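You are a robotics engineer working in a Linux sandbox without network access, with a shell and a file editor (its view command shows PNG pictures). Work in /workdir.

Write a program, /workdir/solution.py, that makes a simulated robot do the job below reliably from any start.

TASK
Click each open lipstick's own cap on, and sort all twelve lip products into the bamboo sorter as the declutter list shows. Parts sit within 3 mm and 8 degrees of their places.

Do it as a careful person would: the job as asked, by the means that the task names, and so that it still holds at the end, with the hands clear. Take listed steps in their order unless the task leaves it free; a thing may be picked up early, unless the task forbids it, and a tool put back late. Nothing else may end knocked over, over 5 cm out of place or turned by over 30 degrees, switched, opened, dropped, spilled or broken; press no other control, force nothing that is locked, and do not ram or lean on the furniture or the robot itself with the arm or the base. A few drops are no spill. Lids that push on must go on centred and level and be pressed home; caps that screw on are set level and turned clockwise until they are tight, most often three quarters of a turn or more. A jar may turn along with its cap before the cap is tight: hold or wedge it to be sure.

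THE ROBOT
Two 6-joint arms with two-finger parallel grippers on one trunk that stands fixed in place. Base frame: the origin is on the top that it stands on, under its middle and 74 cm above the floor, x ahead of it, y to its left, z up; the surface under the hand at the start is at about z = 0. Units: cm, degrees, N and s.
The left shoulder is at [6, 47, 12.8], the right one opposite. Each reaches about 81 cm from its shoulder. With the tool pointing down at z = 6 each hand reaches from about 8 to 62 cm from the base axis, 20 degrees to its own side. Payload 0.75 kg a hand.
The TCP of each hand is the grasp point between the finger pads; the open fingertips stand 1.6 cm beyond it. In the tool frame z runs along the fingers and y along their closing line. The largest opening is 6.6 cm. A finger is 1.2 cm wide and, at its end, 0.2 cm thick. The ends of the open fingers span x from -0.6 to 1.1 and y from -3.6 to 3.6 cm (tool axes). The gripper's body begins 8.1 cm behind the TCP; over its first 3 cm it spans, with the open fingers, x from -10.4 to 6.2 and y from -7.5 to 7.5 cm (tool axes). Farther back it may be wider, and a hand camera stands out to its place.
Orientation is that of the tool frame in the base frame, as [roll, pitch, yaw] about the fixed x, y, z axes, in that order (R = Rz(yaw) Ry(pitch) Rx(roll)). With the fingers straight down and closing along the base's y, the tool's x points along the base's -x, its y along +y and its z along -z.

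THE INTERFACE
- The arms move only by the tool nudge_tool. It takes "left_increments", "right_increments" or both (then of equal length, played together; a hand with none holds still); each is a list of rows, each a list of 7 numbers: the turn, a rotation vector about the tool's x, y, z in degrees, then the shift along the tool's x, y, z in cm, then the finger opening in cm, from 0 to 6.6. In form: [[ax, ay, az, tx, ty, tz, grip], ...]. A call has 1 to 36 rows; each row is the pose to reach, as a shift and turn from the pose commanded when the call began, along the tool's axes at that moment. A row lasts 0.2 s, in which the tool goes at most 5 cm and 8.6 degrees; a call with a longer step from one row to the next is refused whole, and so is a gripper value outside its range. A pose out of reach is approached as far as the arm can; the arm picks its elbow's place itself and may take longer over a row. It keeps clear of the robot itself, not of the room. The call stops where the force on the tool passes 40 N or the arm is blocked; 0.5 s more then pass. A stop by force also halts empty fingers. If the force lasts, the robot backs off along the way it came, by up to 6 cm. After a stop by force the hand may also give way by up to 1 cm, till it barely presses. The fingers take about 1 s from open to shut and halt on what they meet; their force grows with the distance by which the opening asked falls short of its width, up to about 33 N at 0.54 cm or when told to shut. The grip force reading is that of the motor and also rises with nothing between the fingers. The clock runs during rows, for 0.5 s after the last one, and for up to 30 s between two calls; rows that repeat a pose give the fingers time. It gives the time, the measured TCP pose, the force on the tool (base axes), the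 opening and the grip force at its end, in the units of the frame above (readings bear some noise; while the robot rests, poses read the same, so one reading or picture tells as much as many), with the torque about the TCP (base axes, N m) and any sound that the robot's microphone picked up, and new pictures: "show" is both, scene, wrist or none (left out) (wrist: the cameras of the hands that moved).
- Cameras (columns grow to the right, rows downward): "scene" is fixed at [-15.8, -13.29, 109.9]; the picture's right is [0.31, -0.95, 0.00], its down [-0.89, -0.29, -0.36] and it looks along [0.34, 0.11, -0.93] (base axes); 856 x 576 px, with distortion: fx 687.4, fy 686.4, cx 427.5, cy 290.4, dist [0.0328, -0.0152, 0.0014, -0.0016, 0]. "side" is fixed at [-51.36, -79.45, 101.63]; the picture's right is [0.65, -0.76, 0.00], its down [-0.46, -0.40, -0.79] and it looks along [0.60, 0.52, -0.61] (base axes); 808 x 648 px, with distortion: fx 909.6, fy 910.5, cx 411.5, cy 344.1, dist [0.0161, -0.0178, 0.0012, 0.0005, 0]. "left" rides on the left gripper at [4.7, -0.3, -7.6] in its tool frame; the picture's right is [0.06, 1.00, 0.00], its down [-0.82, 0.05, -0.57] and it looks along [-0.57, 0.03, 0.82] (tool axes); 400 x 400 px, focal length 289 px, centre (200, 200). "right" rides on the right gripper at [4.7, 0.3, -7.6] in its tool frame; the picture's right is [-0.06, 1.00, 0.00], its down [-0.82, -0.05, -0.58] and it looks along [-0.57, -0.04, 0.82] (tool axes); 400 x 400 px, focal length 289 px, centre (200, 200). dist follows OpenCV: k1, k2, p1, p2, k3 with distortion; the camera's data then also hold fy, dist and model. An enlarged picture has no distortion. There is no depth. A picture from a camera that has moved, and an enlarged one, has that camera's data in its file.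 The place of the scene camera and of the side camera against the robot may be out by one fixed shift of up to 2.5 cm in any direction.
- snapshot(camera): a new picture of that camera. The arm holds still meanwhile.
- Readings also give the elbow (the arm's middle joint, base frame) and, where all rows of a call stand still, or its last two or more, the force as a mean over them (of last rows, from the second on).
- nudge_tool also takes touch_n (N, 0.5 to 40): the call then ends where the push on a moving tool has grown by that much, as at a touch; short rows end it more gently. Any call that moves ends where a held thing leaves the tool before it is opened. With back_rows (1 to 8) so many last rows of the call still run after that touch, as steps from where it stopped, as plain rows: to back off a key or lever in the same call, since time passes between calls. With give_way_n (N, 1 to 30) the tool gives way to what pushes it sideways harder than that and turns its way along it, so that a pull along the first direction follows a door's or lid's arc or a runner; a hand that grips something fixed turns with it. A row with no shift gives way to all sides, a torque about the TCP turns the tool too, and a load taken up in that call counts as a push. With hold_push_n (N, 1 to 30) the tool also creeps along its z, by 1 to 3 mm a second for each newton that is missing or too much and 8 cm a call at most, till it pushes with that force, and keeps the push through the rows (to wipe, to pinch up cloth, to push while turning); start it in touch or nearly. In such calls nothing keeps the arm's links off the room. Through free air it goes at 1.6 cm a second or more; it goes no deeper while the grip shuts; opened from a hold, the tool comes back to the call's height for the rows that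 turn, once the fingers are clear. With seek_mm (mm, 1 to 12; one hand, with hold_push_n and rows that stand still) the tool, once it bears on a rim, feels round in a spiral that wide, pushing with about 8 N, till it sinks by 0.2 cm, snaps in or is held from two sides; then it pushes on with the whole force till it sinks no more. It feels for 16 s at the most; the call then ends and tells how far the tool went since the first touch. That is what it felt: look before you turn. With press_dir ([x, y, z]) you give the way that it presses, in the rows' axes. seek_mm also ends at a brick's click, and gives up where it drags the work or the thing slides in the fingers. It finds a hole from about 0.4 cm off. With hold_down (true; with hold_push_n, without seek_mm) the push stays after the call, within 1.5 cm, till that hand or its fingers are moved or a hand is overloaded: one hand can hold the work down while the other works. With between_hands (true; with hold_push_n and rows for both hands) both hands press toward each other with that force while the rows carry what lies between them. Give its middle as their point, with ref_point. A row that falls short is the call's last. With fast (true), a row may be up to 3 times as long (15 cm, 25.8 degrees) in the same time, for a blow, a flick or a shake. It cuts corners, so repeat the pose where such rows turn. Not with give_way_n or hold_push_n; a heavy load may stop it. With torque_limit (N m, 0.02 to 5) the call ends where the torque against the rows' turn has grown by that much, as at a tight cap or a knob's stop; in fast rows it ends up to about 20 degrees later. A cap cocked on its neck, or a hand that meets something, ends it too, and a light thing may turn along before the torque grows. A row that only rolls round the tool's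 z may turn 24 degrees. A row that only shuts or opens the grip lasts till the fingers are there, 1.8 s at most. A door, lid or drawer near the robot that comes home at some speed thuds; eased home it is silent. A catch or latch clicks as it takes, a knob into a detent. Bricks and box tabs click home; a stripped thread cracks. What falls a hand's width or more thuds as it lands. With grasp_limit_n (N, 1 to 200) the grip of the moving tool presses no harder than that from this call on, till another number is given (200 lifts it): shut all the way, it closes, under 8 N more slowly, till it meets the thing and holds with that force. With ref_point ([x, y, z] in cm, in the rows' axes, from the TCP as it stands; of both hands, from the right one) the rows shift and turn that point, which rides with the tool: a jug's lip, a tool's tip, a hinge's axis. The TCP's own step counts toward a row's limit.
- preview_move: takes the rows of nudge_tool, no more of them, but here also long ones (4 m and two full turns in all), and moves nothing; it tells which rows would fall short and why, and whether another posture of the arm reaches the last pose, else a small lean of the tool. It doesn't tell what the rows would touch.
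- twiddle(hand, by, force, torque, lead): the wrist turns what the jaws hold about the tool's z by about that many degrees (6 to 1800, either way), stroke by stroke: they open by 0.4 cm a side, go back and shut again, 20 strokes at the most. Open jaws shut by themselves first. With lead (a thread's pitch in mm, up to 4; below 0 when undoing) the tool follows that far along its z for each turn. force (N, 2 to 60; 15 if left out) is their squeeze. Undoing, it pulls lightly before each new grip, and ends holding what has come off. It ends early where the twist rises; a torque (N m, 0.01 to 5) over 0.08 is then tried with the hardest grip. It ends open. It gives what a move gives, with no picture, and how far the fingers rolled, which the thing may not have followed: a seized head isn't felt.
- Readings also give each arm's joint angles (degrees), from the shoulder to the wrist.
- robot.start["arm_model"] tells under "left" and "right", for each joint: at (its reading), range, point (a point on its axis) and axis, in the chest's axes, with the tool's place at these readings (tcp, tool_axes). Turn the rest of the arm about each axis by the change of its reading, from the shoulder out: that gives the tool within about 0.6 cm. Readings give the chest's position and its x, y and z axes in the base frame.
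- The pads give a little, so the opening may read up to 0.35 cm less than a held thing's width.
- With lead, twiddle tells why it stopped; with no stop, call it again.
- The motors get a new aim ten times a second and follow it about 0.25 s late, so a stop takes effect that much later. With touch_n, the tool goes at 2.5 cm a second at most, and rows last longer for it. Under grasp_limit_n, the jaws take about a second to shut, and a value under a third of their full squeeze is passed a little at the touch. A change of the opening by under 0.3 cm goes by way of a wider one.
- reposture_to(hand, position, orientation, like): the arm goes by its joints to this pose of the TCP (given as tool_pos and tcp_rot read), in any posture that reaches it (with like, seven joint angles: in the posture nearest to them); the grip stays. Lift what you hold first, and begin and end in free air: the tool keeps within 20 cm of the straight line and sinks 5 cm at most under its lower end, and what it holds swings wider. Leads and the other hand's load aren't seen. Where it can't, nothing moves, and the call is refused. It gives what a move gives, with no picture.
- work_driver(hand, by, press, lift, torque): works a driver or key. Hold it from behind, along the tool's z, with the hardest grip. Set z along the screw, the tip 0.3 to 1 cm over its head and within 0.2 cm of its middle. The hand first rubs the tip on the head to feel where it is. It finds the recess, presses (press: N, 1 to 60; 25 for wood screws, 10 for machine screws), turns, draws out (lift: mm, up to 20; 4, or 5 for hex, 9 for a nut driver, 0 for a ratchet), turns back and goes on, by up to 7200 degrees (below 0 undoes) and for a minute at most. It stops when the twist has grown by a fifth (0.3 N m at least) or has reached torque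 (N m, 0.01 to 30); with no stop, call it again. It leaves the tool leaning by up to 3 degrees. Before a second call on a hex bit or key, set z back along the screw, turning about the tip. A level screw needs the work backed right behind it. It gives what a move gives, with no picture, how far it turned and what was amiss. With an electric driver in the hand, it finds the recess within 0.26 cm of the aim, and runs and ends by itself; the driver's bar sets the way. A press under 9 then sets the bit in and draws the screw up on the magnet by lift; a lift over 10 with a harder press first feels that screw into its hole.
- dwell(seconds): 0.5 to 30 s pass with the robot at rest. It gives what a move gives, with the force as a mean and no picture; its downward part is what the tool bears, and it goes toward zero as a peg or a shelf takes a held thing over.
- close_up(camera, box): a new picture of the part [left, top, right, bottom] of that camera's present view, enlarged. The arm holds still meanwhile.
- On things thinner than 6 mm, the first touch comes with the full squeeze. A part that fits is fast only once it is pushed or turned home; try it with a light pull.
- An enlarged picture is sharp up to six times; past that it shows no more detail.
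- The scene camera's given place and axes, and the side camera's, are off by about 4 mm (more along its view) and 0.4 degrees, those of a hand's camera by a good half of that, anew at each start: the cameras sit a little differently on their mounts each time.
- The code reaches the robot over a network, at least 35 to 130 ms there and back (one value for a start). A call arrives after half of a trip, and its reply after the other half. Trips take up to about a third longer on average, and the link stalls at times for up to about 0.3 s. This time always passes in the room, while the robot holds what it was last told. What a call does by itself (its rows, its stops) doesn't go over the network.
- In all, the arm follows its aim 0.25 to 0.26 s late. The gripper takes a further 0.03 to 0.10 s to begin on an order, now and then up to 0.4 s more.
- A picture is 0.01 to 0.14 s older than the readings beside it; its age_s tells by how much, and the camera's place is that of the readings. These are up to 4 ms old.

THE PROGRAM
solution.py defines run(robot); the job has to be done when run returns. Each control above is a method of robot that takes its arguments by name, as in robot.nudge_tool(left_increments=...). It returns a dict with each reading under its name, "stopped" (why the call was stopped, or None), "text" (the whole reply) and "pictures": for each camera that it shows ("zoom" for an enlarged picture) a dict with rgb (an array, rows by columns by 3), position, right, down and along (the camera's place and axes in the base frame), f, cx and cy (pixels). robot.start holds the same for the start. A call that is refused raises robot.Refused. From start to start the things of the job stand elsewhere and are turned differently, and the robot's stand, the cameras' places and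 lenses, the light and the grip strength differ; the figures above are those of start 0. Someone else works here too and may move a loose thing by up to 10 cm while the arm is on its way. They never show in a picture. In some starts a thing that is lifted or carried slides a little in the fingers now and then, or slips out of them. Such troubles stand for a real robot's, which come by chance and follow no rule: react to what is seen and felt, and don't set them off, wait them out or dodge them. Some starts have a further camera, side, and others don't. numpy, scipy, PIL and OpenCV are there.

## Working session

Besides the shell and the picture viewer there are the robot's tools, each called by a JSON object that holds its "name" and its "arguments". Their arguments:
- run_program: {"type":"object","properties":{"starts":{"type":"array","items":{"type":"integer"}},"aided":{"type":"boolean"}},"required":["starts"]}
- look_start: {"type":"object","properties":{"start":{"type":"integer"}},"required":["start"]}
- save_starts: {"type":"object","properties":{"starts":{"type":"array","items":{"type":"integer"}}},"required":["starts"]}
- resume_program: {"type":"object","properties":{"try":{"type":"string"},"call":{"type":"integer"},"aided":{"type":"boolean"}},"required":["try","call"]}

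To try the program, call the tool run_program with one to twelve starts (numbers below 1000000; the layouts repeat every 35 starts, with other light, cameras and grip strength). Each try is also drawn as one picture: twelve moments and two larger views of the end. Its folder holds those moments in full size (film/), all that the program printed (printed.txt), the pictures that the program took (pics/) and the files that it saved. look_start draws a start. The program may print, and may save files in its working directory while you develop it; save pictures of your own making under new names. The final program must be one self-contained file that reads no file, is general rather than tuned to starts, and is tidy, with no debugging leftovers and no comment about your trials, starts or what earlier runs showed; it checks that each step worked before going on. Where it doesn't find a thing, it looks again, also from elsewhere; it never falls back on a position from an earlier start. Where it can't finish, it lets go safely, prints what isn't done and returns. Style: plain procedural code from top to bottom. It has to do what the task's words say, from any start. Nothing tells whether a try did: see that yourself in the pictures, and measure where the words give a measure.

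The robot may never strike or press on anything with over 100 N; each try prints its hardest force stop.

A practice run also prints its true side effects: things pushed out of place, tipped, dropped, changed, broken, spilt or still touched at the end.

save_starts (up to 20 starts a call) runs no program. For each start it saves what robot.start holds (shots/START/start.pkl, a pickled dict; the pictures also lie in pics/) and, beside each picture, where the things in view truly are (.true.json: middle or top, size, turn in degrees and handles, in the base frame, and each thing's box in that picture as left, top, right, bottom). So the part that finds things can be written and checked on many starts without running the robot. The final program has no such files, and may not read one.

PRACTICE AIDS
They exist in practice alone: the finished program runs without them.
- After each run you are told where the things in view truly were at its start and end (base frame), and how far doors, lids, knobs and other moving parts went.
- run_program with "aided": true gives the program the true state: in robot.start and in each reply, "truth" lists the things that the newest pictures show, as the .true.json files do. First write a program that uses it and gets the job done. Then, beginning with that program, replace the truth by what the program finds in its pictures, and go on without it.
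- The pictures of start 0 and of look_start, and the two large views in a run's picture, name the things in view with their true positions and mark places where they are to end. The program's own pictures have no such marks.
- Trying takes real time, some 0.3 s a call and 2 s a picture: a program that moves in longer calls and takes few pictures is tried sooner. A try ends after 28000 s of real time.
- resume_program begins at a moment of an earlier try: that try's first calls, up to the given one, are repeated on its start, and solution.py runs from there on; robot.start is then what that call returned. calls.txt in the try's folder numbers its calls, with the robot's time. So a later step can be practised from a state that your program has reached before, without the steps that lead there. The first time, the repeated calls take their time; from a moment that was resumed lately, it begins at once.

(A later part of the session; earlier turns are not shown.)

{"name": "run_program", "arguments": {"starts": [3516,3521,3512,3526]}}

```text
start 3516: the program ran to its end; ended at 1083 s after 787 calls; force stops 0; side effects: none; picture: runs/058_start3516/film.png
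truly, at the start (base frame, cm): slim wine lipstick middle [40.6, 33.4, 4.8], turned -90.0 degrees; slim sand lipstick middle [40.6, 42.6, 4.8], turned -90.0 degrees; slim tangerine lipstick middle [35.4, 38.0, 4.8], turned -90.0 degrees; toffee lipstick middle [20.7, 32.4, 3.4], turned 177.0 degrees; magenta lipstick middle [22.4, 5.6, 3.4], turned 129.0 degrees; grape lipstick middle [27.7, 25.2, 3.4], turned -9.0 degrees; lemon balm pot middle [41.6, -28.3, 1.6], turned 86.0 degrees; blueberry balm pot middle [35.6, -24.4, 1.6], turned 12.0 degrees; lime balm pot middle [35.5, -37.6, 1.6], turned -4.0 degrees; square aqua gloss middle [48.3, -33.7, 0.9], turned 105.0 degrees; square ruby gloss middle [13.2, -35.9, 0.9], turned 3.0 degrees; square amber gloss middle [20.5, -16.7, 0.9], turned -80.0 degrees; slim wine lipstick cap middle [49.5, 42.1, 2.1], turned -99.0 degrees; slim sand lipstick cap middle [46.8, 20.9, 2.1], turned -151.0 degrees; slim tangerine lipstick cap middle [25.8, 30.9, 2.1], turned 166.0 degrees; toffee lipstick cap middle [22.5, 23.4, 1.9], turned -31.0 degrees
truly, at the end (base frame, cm): slim wine lipstick middle [40.0, 19.0, 4.9], turned -108.0 degrees; slim sand lipstick middle [40.1, 6.2, 4.9], turned -135.0 degrees; slim tangerine lipstick middle [40.0, -6.6, 4.9], turned -132.0 degrees; toffee lipstick middle [40.0, 13.0, 4.2], turned -177.0 degrees; magenta lipstick middle [40.0, 0.2, 4.2], turned 148.0 degrees; grape lipstick middle [40.0, -12.5, 4.2], turned -64.0 degrees; lemon balm pot middle [35.1, 16.0, 3.3], turned 164.0 degrees; blueberry balm pot middle [35.1, 3.3, 3.3], turned 30.0 degrees; lime balm pot middle [35.1, -9.5, 3.3], turned -34.0 degrees; square aqua gloss middle [30.7, 16.0, 3.2], turned 89.0 degrees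; square ruby gloss middle [30.6, 3.1, 3.2], turned -91.0 degrees; square amber gloss middle [30.7, -9.5, 3.2], turned -90.0 degrees; slim wine lipstick cap middle [40.0, 19.0, 7.5], turned -129.0 degrees; slim sand lipstick cap middle [40.1, 6.2, 7.5], turned -144.0 degrees; slim tangerine lipstick cap middle [40.0, -6.6, 7.5], turned 125.0 degrees; toffee lipstick cap middle [40.0, 13.0, 6.2], turned -12.0 degrees
Setback: the KEEP gloss is not where it was
All six caps are on and all twelve products are in the sorter.

start 3521: the program crashed; ended at 126 s after 76 calls; force stops 0; side effects: none; picture: runs/058_start3521/film.png
truly, at the start (base frame, cm): slim wine lipstick middle [34.6, 33.0, 4.8], turned -88.0 degrees; slim sand lipstick middle [34.3, 42.2, 4.8], turned -88.0 degrees; slim tangerine lipstick middle [29.3, 37.4, 4.8], turned -88.0 degrees; toffee lipstick middle [18.1, 47.7, 3.4], turned 27.0 degrees; magenta lipstick middle [41.9, 0.1, 3.4], turned 109.0 degrees; grape lipstick middle [12.9, 8.3, 3.4], turned -20.0 degrees; lemon balm pot middle [16.7, -20.6, 1.2], turned -148.0 degrees; blueberry balm pot middle [54.1, -21.9, 1.2], turned -72.0 degrees; lime balm pot middle [30.9, -48.5, 1.2], turned 65.0 degrees; square aqua gloss middle [42.3, -12.6, 0.9], turned -89.0 degrees; square ruby gloss middle [10.2, -8.4, 0.9], turned -15.0 degrees; square amber gloss middle [13.8, 2.1, 0.9], turned -170.0 degrees; slim wine lipstick cap middle [39.3, 26.0, 2.1], turned 41.0 degrees; slim sand lipstick cap middle [40.1, 33.0, 2.1], turned 152.0 degrees; slim tangerine lipstick cap middle [14.8, 31.5, 2.1], turned 147.0 degrees; toffee lipstick cap middle [40.6, 6.3, 1.9], turned -69.0 degrees
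truly, at the end (base frame, cm): slim wine lipstick middle [34.6, 33.0, 4.8], turned -88.0 degrees; slim sand lipstick middle [34.3, 42.2, 4.8], turned -88.0 degrees; slim tangerine lipstick middle [29.3, 37.4, 4.8], turned -88.0 degrees; toffee lipstick middle [18.1, 47.7, 3.4], turned 27.0 degrees; magenta lipstick middle [41.9, 0.1, 3.4], turned 109.0 degrees; grape lipstick middle [12.9, 8.3, 3.4], turned -20.0 degrees; lemon balm pot middle [16.7, -20.6, 1.2], turned -148.0 degrees; blueberry balm pot middle [54.1, -21.9, 1.2], turned -72.0 degrees; lime balm pot middle [30.9, -48.5, 1.2], turned 65.0 degrees; square aqua gloss middle [42.3, -12.6, 0.9], turned -89.0 degrees; square ruby gloss middle [10.2, -8.4, 0.9], turned -15.0 degrees; square amber gloss middle [13.8, 2.1, 0.9], turned -170.0 degrees; slim wine lipstick cap middle [39.3, 26.0, 2.1], turned 41.0 degrees; slim sand lipstick cap middle [40.1, 33.0, 2.1], turned 152.0 degrees; slim tangerine lipstick cap middle [14.8, 31.5, 2.1], turned 147.0 degrees; toffee lipstick cap middle [40.6, 6.3, 1.9], turned -69.0 degrees
Traceback (most recent call last):
  File "solution.py", line 2308, in run
    work()
    ~~~~^^
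  File "solution.py", line 2271, in work
    survey()
    ~~~~~~^^
  File "solution.py", line 2205, in survey
    search_with_hands()
    ~~~~~~~~~~~~~~~~~^^
  File "solution.py", line 2170, in search_with_hands
    find_things(look_at(side), missing())
    ~~~~~~~~~~~^^^^^^^^^^^^^^^^^^^^^^^^^^
  File "solution.py", line 1160, in find_things
    assign(view, [(score, T, thing) for thing in things if thing['pose'] is None
    ~~~~~~^^^^^^^^^^^^^^^^^^^^^^^^^^^^^^^^^^^^^^^^^^^^^^^^^^^^^^^^^^^^^^^^^^^^^^
  File "solution.py", line 1173, in assign
    resemblance, share, T = refit(closer, thing, T, 1.0)
                            ~~~~~^^^^^^^^^^^^^^^^^^^^^^^
  File "solution.py", line 1197, in refit
    fits = [fit_thing(view, shape, start, 0.15)
            ~~~~~~~~~^^^^^^^^^^^^^^^^^^^^^^^^^^
  File "solution.py", line 1222, in fit_thing
    return fit_shape(view, shape, T, pose(np.eye(3), middle(shape, T)), [0.01, 0.01, yaw, reach, reach, 0.001], reach)
  File "solution.py", line 1216, in fit_shape
    return frame @ twist(x) @ inv(frame) @ T, share * min(1, count / (0.3 * len(outline))), count
                                                             ~~~~~~^~~~~~~~~~~~~~~~~~~~~~
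ZeroDivisionError: float division by zero

start 3512: the program ran to its end; ended at 897 s after 670 calls; force stops 0; side effects: none; picture: runs/058_start3512/film.png
truly, at the start (base frame, cm): slim wine lipstick middle [35.6, 28.4, 4.8], turned -90.0 degrees; slim sand lipstick middle [35.6, 37.6, 4.8], turned -90.0 degrees; slim tangerine lipstick middle [30.4, 33.0, 4.8], turned -90.0 degrees; toffee lipstick middle [30.1, 47.3, 3.4], turned -18.0 degrees; magenta lipstick middle [16.8, 1.4, 3.4], turned -100.0 degrees; grape lipstick middle [17.7, 15.0, 3.4], turned 155.0 degrees; lemon balm pot middle [10.9, -35.6, 1.2], turned -157.0 degrees; blueberry balm pot middle [36.3, -30.0, 1.6], turned -11.0 degrees; lime balm pot middle [5.5, -17.8, 1.2], turned -76.0 degrees; square aqua gloss middle [10.9, 0.1, 0.9], turned -94.0 degrees; square ruby gloss middle [36.8, -53.0, 0.9], turned 166.0 degrees; square amber gloss middle [52.5, -32.9, 0.9], turned 110.0 degrees; slim wine lipstick cap middle [21.1, 32.2, 2.1], turned -137.0 degrees; slim sand lipstick cap middle [32.3, 20.1, 2.1], turned -76.0 degrees; slim tangerine lipstick cap middle [16.9, 25.3, 2.1], turned -159.0 degrees; toffee lipstick cap middle [41.6, 43.3, 1.9], turned -137.0 degrees
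truly, at the end (base frame, cm): slim wine lipstick middle [35.0, 14.1, 4.9], turned -109.0 degrees; slim sand lipstick middle [35.0, 1.3, 4.9], turned -132.0 degrees; slim tangerine lipstick middle [35.0, -11.6, 4.9], turned -97.0 degrees; toffee lipstick middle [35.0, 8.0, 4.2], turned -24.0 degrees; magenta lipstick middle [34.9, -4.8, 4.2], turned -119.0 degrees; grape lipstick middle [35.0, -17.6, 4.2], turned 112.0 degrees; lemon balm pot middle [30.1, 11.1, 3.3], turned -9.0 degrees; blueberry balm pot middle [30.1, -1.8, 3.3], turned 7.0 degrees; lime balm pot middle [30.1, -14.6, 3.3], turned -119.0 degrees; square aqua gloss middle [25.6, 10.9, 3.2], turned -90.0 degrees; square ruby gloss middle [25.6, -1.7, 3.2], turned -90.0 degrees; square amber gloss middle [25.6, -14.5, 3.2], turned -90.0 degrees; slim wine lipstick cap middle [35.0, 14.1, 7.5], turned -24.0 degrees; slim sand lipstick cap middle [35.0, 1.3, 7.5], turned -45.0 degrees; slim tangerine lipstick cap middle [35.0, -11.6, 7.5], turned -129.0 degrees; toffee lipstick cap middle [35.0, 8.0, 6.2], turned 169.0 degrees
Setback: the GIVE AWAY gloss cannot be brought to its place as it is held
Setback: the right hand does not get to the KEEP balm pot
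All six caps are on and all twelve products are in the sorter.

start 3526: the program ran to its end; ended at 970 s after 734 calls; force stops 0; side effects: none; picture: runs/058_start3526/film.png
truly, at the start (base frame, cm): slim wine lipstick middle [35.6, 38.4, 4.8], turned -90.0 degrees; slim sand lipstick middle [35.6, 47.6, 4.8], turned -90.0 degrees; slim tangerine lipstick middle [30.4, 43.0, 4.8], turned -90.0 degrees; toffee lipstick middle [39.0, 54.3, 3.4], turned -83.0 degrees; magenta lipstick middle [18.4, 32.9, 3.4], turned -107.0 degrees; grape lipstick middle [41.3, 39.3, 3.4], turned 26.0 degrees; lemon balm pot middle [24.0, -21.8, 1.6], turned 83.0 degrees; blueberry balm pot middle [48.2, -17.1, 1.2], turned 32.0 degrees; lime balm pot middle [31.5, -18.6, 1.6], turned -92.0 degrees; square aqua gloss middle [5.1, -33.4, 0.9], turned 120.0 degrees; square ruby gloss middle [6.9, 9.9, 0.9], turned 179.0 degrees; square amber gloss middle [26.1, -44.1, 0.9], turned 13.0 degrees; slim wine lipstick cap middle [21.6, 39.9, 2.1], turned 69.0 degrees; slim sand lipstick cap middle [46.6, 40.0, 2.1], turned -20.0 degrees; slim tangerine lipstick cap middle [39.7, 46.1, 2.1], turned 68.0 degrees; toffee lipstick cap middle [39.2, 33.0, 1.9], turned 126.0 degrees
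truly, at the end (base frame, cm): slim wine lipstick middle [35.1, 24.0, 4.9], turned -121.0 degrees; slim sand lipstick middle [35.1, 11.2, 4.9], turned -145.0 degrees; slim tangerine lipstick middle [35.1, -1.6, 4.9], turned -133.0 degrees; toffee lipstick middle [35.0, 18.0, 4.2], turned -138.0 degrees; magenta lipstick middle [35.0, 5.2, 4.2], turned -102.0 degrees; grape lipstick middle [35.1, -7.7, 4.2], turned -41.0 degrees; lemon balm pot middle [30.1, 20.9, 3.3], turned 173.0 degrees; blueberry balm pot middle [30.0, 8.3, 3.3], turned 2.0 degrees; lime balm pot middle [30.1, -4.5, 3.3], turned -84.0 degrees; square aqua gloss middle [25.7, 20.9, 3.2], turned 89.0 degrees; square ruby gloss middle [25.7, 8.1, 3.2], turned 90.0 degrees; square amber gloss middle [25.6, -4.5, 3.2], turned 90.0 degrees; slim wine lipstick cap middle [35.1, 24.0, 7.5], turned 26.0 degrees; slim sand lipstick cap middle [35.1, 11.2, 7.5], turned -63.0 degrees; slim tangerine lipstick cap middle [35.1, -1.6, 7.5], turned 25.0 degrees; toffee lipstick cap middle [35.0, 18.0, 6.2], turned 108.0 degrees
Setback: the MAYBE wide lipstick is not where it was
Setback: the GIVE AWAY balm pot is not where it was
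All six caps are on and all twelve products are in the sorter.
```

```bash
cd /workdir && cat src/45_shapes.py src/55_finding.py
```

```text
# ---------------------------------------------------------------------------
# The shapes of the things
# ---------------------------------------------------------------------------

# Round things from the foot up: height, radius, and whether the stretch above has the thing's colour.
PROFILES = {
    'open slim': [(0, 0.695, 1), (4.22, 0.695, 0), (4.4, 0.695, 0), (4.4, 0.52, 0),
                  (7.38, 0.52, 0), (7.38, 0.47, 1), (8.03, 0.27, 1)],
    'open wide': [(0, 0.985, 1), (3.17, 0.985, 0), (3.35, 0.985, 0), (3.35, 0.765, 0),
                  (6.0, 0.765, 0), (6.0, 0.72, 1), (6.55, 0.45, 1)],
    'slim cap': [(0, 0.695, 1), (4.13, 0.695, 1)],
    'wide cap': [(0, 0.99, 1), (3.72, 0.99, 1)],
    'slim': [(0, 0.695, 1), (4.25, 0.695, 0), (4.55, 0.695, 1), (8.7, 0.695, 1)],
    'wide': [(0, 0.985, 1), (3.25, 0.985, 0), (3.55, 0.99, 1), (7.3, 0.99, 1)],
    'pot': [(0, 1.815, 0), (1.15, 1.815, 1), (2.22, 1.81, 1)],
}
GLOSS = np.array([4.56, 0.82, 0.82])  # half of its size; it lies along x, cap first
HEIGHT = {'open slim': 8.3, 'open wide': 6.8, 'slim cap': 4.2, 'wide cap': 3.8,
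          'slim': 8.8, 'wide': 7.4, 'pot': 2.4, 'gloss': 1.7}
MARK = {'slim cap': 0.35, 'wide cap': 0.35, 'slim': 4.83, 'wide': 3.25}  # the height of a line that tells ends apart
CAP_SEAT = {'open slim': 4.58, 'open wide': 3.6}


def radius(shape):
    return GLOSS[1] if shape == 'gloss' else PROFILES[shape][0][1]


def middle(shape, T):
    return carry(T, UP * HEIGHT[shape] / 2)


def bounds(shape, T, margin=0.0):
    """The corners of a box round the thing."""
    half = np.array([GLOSS[0] if shape == 'gloss' else radius(shape), radius(shape), HEIGHT[shape] / 2])
    return carry(T, CORNERS * (half + margin) + UP * half[2])


def overshoot(*excesses):
    """The signed distance from a box or cylinder, given how far points exceed each of its limits."""
    outside = np.sqrt(sum(np.maximum(excess, 0) ** 2 for excess in excesses))
    return outside + np.minimum(functools.reduce(np.maximum, excesses), 0)


def box_distance(points, half):
    return overshoot(*(np.abs(points[..., i]) - half[i] for i in range(3)))


def distance(shape, points):
    """From points in the thing's frame to its surface; below zero inside."""
    if shape == 'gloss':
        return box_distance(points - UP * GLOSS[2], GLOSS)
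    heights, radii, _ = zip(*PROFILES[shape])
    x, y, z = np.moveaxis(points, -1, 0)
    return overshoot(np.sqrt(x * x + y * y) - np.interp(z, heights, radii),
                     np.abs(z - heights[-1] / 2) - heights[-1] / 2)


def round_edges(profile, eye, step):
    parts = [circle([0, 0, z], r, int(6.3 * r / step) + 4) for z, r, _ in profile]
    for (z0, r0, _), (z1, r1, _) in zip(profile, profile[1:]):
        cosine = (r0 + (r1 - r0) / max(z1 - z0, 1e-6) * (eye[2] - z0)) / norm(eye[:2])
        if z1 - z0 > 0.3 and abs(cosine) < 0.98:
            for sign in (1, -1):
                out = rz(azimuth(eye) * DEG + sign * np.arccos(cosine))[:, 0]
                parts.append(segment(r0 * out + z0 * UP, r1 * out + z1 * UP, step))
    return np.vstack(parts)


def gloss_edges(step):
    corners = CORNERS * GLOSS + UP * GLOSS[2]
    joint = corners[4:] * [0, 1, 1] + [1.25, 0, 0]
    return np.vstack([segment(a, b, step if a[0] == b[0] else 2 * step) for group in (corners, joint)
                      for a, b in itertools.combinations(group, 2) if (a != b).sum() == 1])


def outline_of(shape, T, eye, step):
    """The edges of a thing at T that the eye sees, less those that are sunk in a hollow."""
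    local_eye = carry(inv(T), eye)
    edges = gloss_edges(step) if shape == 'gloss' else round_edges(PROFILES[shape], local_eye, step)
    rays = edges[:, None, :3] + unit(local_eye - edges[:, None, :3]) * np.geomspace(0.08, 10, 24)[:, None]
    edges = edges[distance(shape, rays).min(1) > -0.012]
    if shape == 'gloss':  # the liquid shows through its clear body
        edges = np.vstack([edges, rectangle([-1.62, 0, 1.48], 2.65, 0.67, 1.5 * step)])
    edges = placed(T, edges)
    return edges[edges[:, 2] > ground(T[:3, 3]) - 0.3] if sunk(T) else edges


def patches_of(shape, T, eye):
    """Points that the eye should see in the thing's colour, and points on or round it that it should not."""
    centre, local_eye = UP * HEIGHT[shape] / 2, carry(inv(T), eye)
    size = norm(bounds(shape, np.eye(4))[0] - centre) + 0.6
    across = np.linalg.svd((centre - local_eye)[None])[2][1:]
    steps = np.arange(-size, size, 0.33)
    plane = centre + np.stack(np.meshgrid(steps, steps), -1).reshape(-1, 2) @ across
    plane = plane[distance(shape, plane[:, None] + unit(plane - local_eye)[:, None] * steps[::3, None]).min(1) < 0.8]
    rays = plane[:, None] + unit(plane - local_eye)[:, None] * np.arange(-size, size, 0.2)[:, None]
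    gaps = distance(shape, rays)
    least, each = gaps.min(1), np.arange(len(rays))
    points = rays[each, np.where(least < 0, (gaps < 0).argmax(1), gaps.argmin(1))]
    profile = PROFILES.get(shape, [(0, 0, 1)])
    stretch = np.maximum(np.searchsorted([ring[0] for ring in profile], points[:, 2]) - 1, 0)
    coloured = np.array([ring[2] for ring in profile], bool)[stretch]
    points = carry(T, points)
    shown = points[:, 2] > (ground(T[:3, 3]) if sunk(T) else -9)
    inside = shown & (least < -0.1)
    return points[inside & coloured], points[inside & ~coloured | shown & (least > 0.15) & (least < 0.5)]


def ground(points):
    """The height of the table, or of the fixture that stands there."""
    height = np.zeros(np.shape(points)[:-1])
    for name, top in (('tray', TRAY_FLOOR), ('rack', RACK_TOP), ('sorter', SORTER_TOP)):
        over = (np.abs(carry(inv(W[name]), points)[..., :2]) < FOOTPRINT[name]).all(-1)
        height = np.where(over, top, height)
    return height


def sunk(T):
    return upright(T) and T[2, 3] < ground(T[:3, 3]) - 0.45


def upright(T):
    return T[2, 2] > 0.8


# ---------------------------------------------------------------------------
# Finding the things
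# ---------------------------------------------------------------------------

CLEAR, FAINT, SLIGHT = 0.6, 0.3, 0.15  # likeness


def list_colours(view):
    """The paper's colour, and that of each icon which the picture shows, by section and kind."""
    def pixels(points):
        return project(view, carry(W['list'] @ SHEET, points))

    blank = pixels([[up, column + 5.8, 0] for up in range(5, 22) for column in COLUMNS])
    spread, icons = np.stack(np.meshgrid(*[np.linspace(-1, 1, 5)] * 2, 0), -1).reshape(-1, 3), {}
    for (section, column), (kind, (up, left, half)) in itertools.product(enumerate(COLUMNS), ICONS.items()):
        patch = pixels(spread * [*half, 0] + [up, column + left, 0])
        if in_sight(view, patch).all():
            icons[section, kind] = np.median(sample(view['rgb'], patch), 0)
    return np.median(sample(view['rgb'], blank[in_sight(view, blank)]), 0), icons


def list_by_hand(section, kind):
    """A picture of an icon on the list from a hand's camera."""
    icon = carry(W['list'] @ SHEET, [ICONS[kind][0], COLUMNS[section], 0])
    poses = [tool_pose(icon + rz(heading * DEG) @ [-19, 0, 4], heading, 25) for heading in range(-40, 41, 10)]
    cost, T, side = cheapest(*((*best_pose(side, poses, OPEN, (), 0), side) for side in SIDES))
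    if cost == np.inf:
        raise Setback('no hand gets a view of the list')
    travel(side, T)
    view = hand_view(side)
    view['pose'], share, _, _ = find_hand_camera(view, placed(W['list'], list_outline(0.4)), 4)
    park(side)
    if share < 0.5:
        raise Setback('the list cannot be made out')
    return view


def read_list():
    """Makes the things from the list: each entry's icon gives the colour, its column the section."""
    W['paper'], icons = list_colours(scene_view(carry(W['list'] @ SHEET, SHEET_CORNERS), 16))
    things = []
    for section, kind in itertools.product(range(len(COLUMNS)), ICONS):
        if (section, kind) not in icons:
            paper, more = list_colours(list_by_hand(section, kind))
            icons = {entry: colour * W['paper'] / paper for entry, colour in more.items()} | icons
        name = f'the {SECTION_NAMES[section]} {PRODUCT_NAMES[kind]}'
        if (section, kind) not in icons:
            raise Setback(f'the list does not show {name}')
        thing = {'name': name, 'shape': kind, 'kind': kind, 'section': section, 'colour': icons[section, kind],
                 'pose': None, 'last_place': None, 'refuted': [], 'tried': [],
                 'setbacks': 0, 'fumbles': 0, 'reseated': 0, 'cleared': False}
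        things.append(thing)
        if kind in ('slim', 'wide'):
            cap = dict(thing, name=name + "'s cap", shape=kind + ' cap', refuted=[], tried=[])
            thing.update(shape='open ' + kind, cap=cap)
            things.append(cap)
    W['things'] = things


def table_colour(view):
    """The bare table's colour in the picture, or None if too little of it shows."""
    height, width = view['hidden'].shape
    pixels = np.stack(np.meshgrid(np.linspace(3, width - 4, 50), np.linspace(3, height - 4, 50)), -1).reshape(-1, 2)
    low, high = at_height(view, pixels, 0), at_height(view, pixels, SORTER_TOP)
    bare = on_table(low) & (ground(low) + ground(high) == 0) & ~behind_list(view['pose'][:3, 3], low)
    colours = sample(view['rgb'], pixels[bare & in_sight(view, pixels) & (sight_line(view, pixels)[:, 2] < 0)])
    colours = colours[colours.max(1) > 60]
    return np.median(colours, 0) if len(colours) > 300 else None


def on_table(points):
    return (np.abs(carry(inv(W['table']), points)[..., :2] - TABLE[0]) < TABLE[1]).all(-1)


def room_to_robot(points):
    """The distance along the table to the foot of the pole and to the arms' base plates."""
    return np.min([norm(points[:, :2], axis=1) - 6]
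                  + [norm(points[:, :2] - SHOULDER[side][:2], axis=1) - 10.5 for side in SIDES], 0)


def note_colour_cast(view):
    colour = table_colour(view)
    if colour is not None:
        W['table_colours'].setdefault(view['camera'], []).append(colour)


def tone(rgb):
    """Hue, as a complex number that is zero for the list's paper, and brightness."""
    rgb = np.asarray(rgb, np.float32) * (150 / W['paper']).astype(np.float32) + 10
    total = rgb.sum(-1)
    return rgb @ np.exp(2j * np.pi * np.arange(3) / 3).astype(np.complex64) / total, total


def colour_gap(hues, light, colour):
    """How far pixels are from a colour, which glare may make both brighter and paler."""
    hue, own_light = tone(colour)
    relative = hues * np.conj(hue) / abs(hue)
    palest = abs(hue) * np.clip(0.85 * own_light / light, 0.3, 1)
    darker = np.maximum(0.55 - light / own_light, 0)
    return np.sqrt(relative.imag ** 2 + 0.3 * (relative.real - np.clip(relative.real, palest, abs(hue))) ** 2
                   + 0.5 * darker ** 2)


def prepare_search(view):
    """Adds the layers in which things are searched for: tones, the gap to plain backgrounds, and edges."""
    colours = W['table_colours']
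    reference, usual = colours['scene'][0], np.median(colours.get(view['camera'], colours['scene']), 0)
    present = table_colour(view)
    gain = reference / usual * (1 if present is None else np.clip(usual.sum() / present.sum(), 0.6, 1.6))
    shrink = max(1.5 / view['scale'], 0.04)
    small = cv2.resize(view['rgb'], None, fx=shrink, fy=shrink, interpolation=cv2.INTER_AREA)
    backdrop = cv2.resize(cv2.medianBlur(small, 11), view['rgb'].shape[1::-1])
    hues, light = tone(cv2.GaussianBlur(view['rgb'], (0, 0), 1.0) * gain.astype(np.float32))
    backdrops = (0, tone(reference)[0]) + (() if view['camera'] in SIDES else (tone(backdrop * gain)[0],))
    plain = np.min([abs(hues - hue) for hue in backdrops], 0)
    view['tones'] = np.dstack([hues.real, hues.imag, light, plain]).astype(np.float32)
    view['field'] = edge_field(view, max(1, 0.09 * view['scale']))


def colour_match(view, thing, points):
    """From 0 to 1: how much better the thing's colour explains these points than the alternatives do."""
    real, imaginary, light, plain = np.moveaxis(sample(view['tones'], project(view, points)), -1, 0)
    gap, *others = (colour_gap(real + 1j * imaginary, light + 1, colour) for colour in rival_colours(thing))
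    lead = np.min([plain, *others], 0) - gap
    return np.exp(-(gap / 0.15) ** 2) * (0.5 + 0.5 * np.tanh(lead / 0.025))


def rival_colours(thing):
    """The thing's colour, then those of the other products of its kind."""
    return [thing['colour']] + [other['colour'] for other in W['things'] if other['kind'] == thing['kind']
                                and other['section'] != thing['section'] and 'cap' not in other['shape']]


def off_colour(view, thing, T):
    """Whether what is at T has another product's colour where it is most saturated (an open lipstick: its bullet)."""
    if 'open' in thing['shape']:
        (base, _, _), (tip, width, _) = PROFILES[thing['shape']][-2:]
        points = carry(T, np.vstack([circle([0, 0, z], 0.8 * width, 10)[:, :3] for z in ((base + tip) / 2, tip)]))
    else:
        points = patches_of(thing['shape'], T, view['pose'][:3, 3])[0]
    pixels = project(view, points)
    hues = sample(view['tones'], pixels[in_sight(view, pixels)])[:, :2]
    if len(hues) < max(8, 0.3 * len(points)):
        return False
    hue = complex(*np.median(hues[np.argsort(-norm(hues, axis=1))[:len(hues) // 4 + 1]], 0))
    gap, *others = (abs(hue - tone(colour)[0]) for colour in rival_colours(thing))
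    trace('hue', thing['name'], min(others) - gap)
    return gap > min(others) + 0.05


def behind_list(eye, points):
    sheet = inv(W['list'] @ SHEET)
    eye, points = carry(sheet, eye), carry(sheet, points)
    crossing = eye + (points - eye) * eye[2] / (eye[2] - points[..., 2:] + 1e-9)
    return (points[..., 2] * eye[2] < 0) & (np.abs(crossing[..., :2] - [14.85, 0]) < [15.5, 21.2]).all(-1)


def likeness(view, thing, T, shifts=np.zeros((1, 3))):
    """From 0 to 1: how much the picture looks like the thing, by colour and edges, for each shift of its pose."""
    def mean_in_sight(values, points):
        seen = in_sight(view, project(view, points))
        return (values * seen).sum(1) / np.maximum(seen.sum(1), 0.35 * seen.shape[1] + 1)

    eye = view['pose'][:3, 3]
    edges = outline_of(thing['shape'], T, eye, 0.3)
    coloured, other = (mean_in_sight(colour_match(view, thing, points + shifts[:, None]), points + shifts[:, None])
                       for points in patches_of(thing['shape'], T, eye))
    points = edges[:, :3] + shifts[:, None]
    support = edge_support(view['field'], project(view, points), drawn(view, edges)[1])
    outlined = mean_in_sight(0.6 * np.tanh(support / 0.2) + 0.4 * np.minimum(support / 0.8, 1), points)
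    return np.sqrt(coloured) * (1 - 0.6 * other) * outlined


def snugness(view, thing, T):
    """How much more of the thing's colour there is just inside of its silhouette than just outside."""
    eye = view['pose'][:3, 3]
    edges = outline_of(thing['shape'], T, eye, 0.15)
    edges = edges[in_sight(view, project(view, edges[:, :3]))]
    rays = unit(edges[:, :3] - eye)
    sides = edges[:, :3] + np.array([0.07, -0.07])[:, None, None] * unit(np.cross(edges[:, 3:], rays))
    along = sides[:, :, None] + rays[:, None] * np.sinh(np.linspace(-4, 4, 31))[:, None] / 4
    hit = (distance(thing['shape'], carry(inv(T), along)).min(2) < 0).astype(float)
    inward = hit[0] - hit[1]
    return inward @ np.subtract(*colour_match(view, thing, sides)) / (np.abs(inward).sum() + 5)


def line_strength(view, shape, T, height):
    """How sharp a line runs round the thing at about that height."""
    angles = (azimuth(carry(inv(T), view['pose'][:3, 3])) + np.linspace(-50, 50, 21)) * DEG
    ring = radius(shape) * np.c_[np.cos(angles), np.sin(angles), 0 * angles]
    heights = height + np.arange(-0.15, 0.151, 0.01)
    shades = sample(view['log'], project(view, carry(T, ring + heights[:, None, None] * UP)))
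    return norm(np.median(shades[6:] + shades[:-6] - 2 * shades[3:-3], 1), axis=1).max()


def righted(view, shape, T):
    """T, or for a lying thing T turned end over end, if the line that marks its ends shows clearly at the other one."""
    if shape not in MARK or upright(T):
        return T
    length = PROFILES[shape][-1][0]
    right, wrong = (line_strength(view, shape, T, height) for height in (MARK[shape], length - MARK[shape]))
    trace('mark', right, wrong)
    return T @ pose(rx(np.pi), length * UP) if wrong > 2 * right + 0.03 else T


def stances(shape, lying):
    """The ways in which a thing can rest on the origin, with its coloured part over it."""
    if shape == 'gloss':
        return [] if lying else [flat(0, 0, yaw) for yaw in range(0, 360, 6)]
    if not lying or shape == 'pot':
        return [] if lying else [np.eye(4)]
    level = pose(ry(90 * DEG), [-1.8 if 'open' in shape else -HEIGHT[shape] / 2, 0, radius(shape)])
    return [flat(0, 0, yaw) @ level for yaw in range(0, 360 if 'open' in shape else 180, 9)]


def seats(shape):
    """The poses in which a thing can sit in the sorter's or the rack's hollows."""
    kind = shape.replace('open ', '').replace(' cap', '')
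    return ([hollow(kind, section) for section in range(3)]
            + [W['rack'] @ flat(u, v, 0, RACK_FLOOR) for (u, v), size in RACK_HOLES if size == kind])


def hollow(kind, section):
    u, v = HOLLOWS[kind]
    return W['sorter'] @ flat(u, v + SECTIONS[section], 90, HOLLOW_FLOOR[kind])


def plausibility(thing, T):
    """How likely a thing is to be there: seldom lying, on top of the sorter or the rack, or where it was not before."""
    doubt = 0.7 ** sum(norm((T - wrong)[:3, 3]) < 1 and upright(T) == upright(wrong) for wrong in thing['refuted'])
    if sunk(T):
        return doubt * (0.6 if 'cap' in thing['shape'] else 1.0)
    return doubt * (1.0 if upright(T) else 0.9) * (0.6 if ground(T[:3, 3]) > TRAY_FLOOR else 1.0)


def sightings_of(view, thing, lying):
    """The likeliest poses of a thing in the picture, each as (likeness, pose)."""
    shape, eye, turns = thing['shape'], view['pose'][:3, 3], stances(thing['shape'], lying)
    probes = view['spots'] + UP * (2 * radius(shape) if lying else HEIGHT[shape] - 0.2)
    busy = sample(view['busy'], project(view, probes))[:, 0] * ~behind_list(eye, probes)
    spots, probes, busy = (array[busy > 0.03] for array in (view['spots'], probes, busy))
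    strength = colour_match(view, thing, probes)
    spots, probes, busy, strength = (array[strength > 0.25] for array in (spots, probes, busy, strength))
    if len(turns) == 1 and len(spots) and 'open' not in shape:
        rim = placed(pose(np.eye(3), 0.12 * UP), circle([0, 0, 0], radius(shape), 12))
        support = edge_support(view['field'], *drawn(view, rim + np.c_[probes, 0 * probes][:, None]))
        busy = np.tanh(support / 0.2).mean(1) / 5
    spots = spots[np.argsort(-strength * np.minimum(busy / 0.2, 1))[:2500 if len(turns) == 1 else 800]]
    cells = np.c_[spots[:, :2] // (0.15 * eye[2]), spots[:, 2]]
    found, firsts = [], np.sort(np.unique(cells, axis=0, return_index=True)[1])
    for cell in cells[firsts[:max(5, 60 // len(turns))]]:
        near = spots[(cells == cell).all(1)]
        for stance in turns:
            scores = likeness(view, thing, shifted(stance, near[0]), near - near[0])
            found += [(scores[i], shifted(stance, near[i])) for i in np.argsort(-scores)[:20]]
    distinct = []
    for _, T in sorted(found, key=lambda item: -item[0])[:600]:
        if len(distinct) < (12 if lying else 5) and all(norm(T[:3, 3] - other[:3, 3]) > 1.5 for other in distinct):
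            distinct.append(T)
    poses = [fit_thing(view, shape, T, 0.25)[0] for T in distinct]
    if not lying:
        poses = [T for T in poses if all(norm(T[:2, 3] - seat[:2, 3]) > 1.2 for seat in seats(shape))] + seats(shape)
    return [(likeness(view, thing, T)[0] * plausibility(thing, T), T) for T in poses]


def spine(shape, T):
    """Points along a thing's length."""
    if shape == 'gloss':
        return carry(T, np.outer(np.linspace(-3.8, 3.8, 9), [1, 0, 0]) + UP * GLOSS[2])
    return carry(T, np.outer(np.linspace(0.5, HEIGHT[shape] - 0.5, 9), UP))


def claimed(view, thing, T):
    """Whether the thing, at T, would be in the place of another one or in its part of the picture."""
    points = spine(thing['shape'], T)
    for other in W['things']:
        if other is not thing and other['pose'] is not None:
            local, eye = carry(inv(other['pose']), points), carry(inv(other['pose']), view['pose'][:3, 3])
            gaps = distance(other['shape'],
                            local[:, None] + unit(eye - local)[:, None] * np.arange(-9, 9.1, 0.5)[:, None])
            if gaps[:, 18].min() < 0.5 * radius(thing['shape']) or (gaps.min(1) < 0).mean() > 0.6:
                return True
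    return False


def busy_parts(view, newly):
    """How many edges there are round each pixel, off the known things; or only those that were not there earlier."""
    edges = norm(view['field'], axis=2)
    found = [thing for thing in W['things'] if thing['pose'] is not None]
    if newly:
        edges = np.minimum(edges, norm(view['field'] - view['earlier'], axis=2))
        for thing in found:
            paint(edges, project(view, casing(thing['shape'], thing['pose'], 0.5)), 0)
    busy = cv2.GaussianBlur(edges, (0, 0), 0.6 * view['scale'])
    for thing in found:
        paint(busy, project(view, bounds(thing['shape'], thing['pose'], -0.1)), 0)
    return busy


def find_things(view, things):
    """Gives poses to those of the things that the picture shows: the clearest first, then what has newly appeared."""
    prepare_search(view)
    spots = np.stack(np.meshgrid(np.arange(-8, 76, 0.25), np.arange(-66, 66, 0.25), 0), -1).reshape(-1, 3)
    spots[:, 2] = ground(spots)
    view['spots'] = spots[on_table(spots) & (room_to_robot(spots) > 0) & in_sight(view, project(view, spots + 2 * UP))]
    for least in (CLEAR, SLIGHT, FAINT) if 'earlier' in view else (CLEAR, FAINT):
        view['busy'] = busy_parts(view, least == SLIGHT)
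        assign(view, [(score, T, thing) for thing in things if thing['pose'] is None
                      for lying in ((False,) if least == CLEAR else (False, True)) if stances(thing['shape'], lying)
                      for score, T in sightings_of(view, thing, lying)], least)


def assign(view, options, least):
    """Takes the likeliest options that do not clash. Faint ones and caps must hold up in an enlarged picture."""
    passable = []
    for score, T, thing in sorted(options, key=lambda option: -option[0]):
        if score <= least or thing['pose'] is not None or claimed(view, thing, T) or off_colour(view, thing, T):
            continue
        if score < CLEAR or 'cap' in thing['shape'] or not upright(T):
            closer = look_at(view['camera'], bounds(thing['shape'], T, 1.8))
            resemblance, share, T = refit(closer, thing, T, 1.0)
            trace('borne', thing, closer, T, resemblance, share)
            if (resemblance < min(least, FAINT) or share < (0.56 if least < FAINT else 0.48)
                    or rather_lipstick(closer, thing, T) or off_colour(closer, thing, T)):
                continue
            T = righted(closer, thing['shape'], T)
            if score < CLEAR and share < 0.65:
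                passable.append((resemblance + share, T, thing))
                continue
        thing['pose'] = T
    for _, T, thing in sorted(passable, key=lambda option: -option[0]):
        if thing['pose'] is None and not claimed(view, thing, T):
            thing['pose'] = T


def refit(view, thing, T, span):
    """The thing's best pose within span of T, after its likeness there and the share of its outline on edges."""
    prepare_search(view)
    shape, centre, starts = thing['shape'], middle(thing['shape'], T), []
    steps = np.linspace(-span, span, 21 if span > 0.9 else 9)
    shifts = np.stack(np.meshgrid(steps, steps, 0), -1).reshape(-1, 3)
    for yaw in (0, -5, 5, 180, 175, 185) if shape == 'gloss' else (0,) if upright(T) else (0, -8, 8, -16, 16):
        turned = pose(rz(yaw * DEG), centre) @ pose(np.eye(3), -centre) @ T
        scores = likeness(view, thing, turned, shifts) * (1 - 0.1 * (norm(shifts, axis=1) / span) ** 2)
        starts.append((scores.max(), shifted(turned, shifts[scores.argmax()])))
    fits = [fit_thing(view, shape, start, 0.15)
            for start in [T] + [start for _, start in sorted(starts, key=lambda item: -item[0])[:3]]]
    return max(((likeness(view, thing, T)[0], share, T) for T, share, _ in fits), key=lambda fit: fit[0] + fit[1])


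def rather_lipstick(view, thing, T):
    """Whether what passes for a cap is the foot of an open lipstick."""
    trace('rather', thing['name'], 'cap' in thing['shape'] and upright(T) and fit_thing(view, 'open ' + thing['kind'], T, 0.1)[1])
    return 'cap' in thing['shape'] and upright(T) and fit_thing(view, 'open ' + thing['kind'], T, 0.1)[1] > 0.62


def fit_shape(view, shape, T, frame, spread, reach):
    """Fits a pose to the picture's edges, by turns and shifts in a frame.

    Also gives the share of the outline that lies on them, and the number of its points in sight.
    """
    scale = pixels_per_cm(view, middle(shape, T))
    outline = placed(inv(frame), outline_of(shape, T, view['pose'][:3, 3], max(0.06, 3 / scale)))
    x, share, count, _ = fit_edges(view, lambda x: drawn(view, placed(frame @ twist(x), outline)), spread,
                                   np.geomspace(max(reach * scale, 3), max(2, 0.035 * scale), 5))
    return frame @ twist(x) @ inv(frame) @ T, share * min(1, count / (0.3 * len(outline))), count


def fit_thing(view, shape, T, reach):
    """Fits the pose of a thing that rests on something."""
    yaw = 0.01 if shape != 'gloss' and upright(T) else 4
    return fit_shape(view, shape, T, pose(np.eye(3), middle(shape, T)), [0.01, 0.01, yaw, reach, reach, 0.001], reach)
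```

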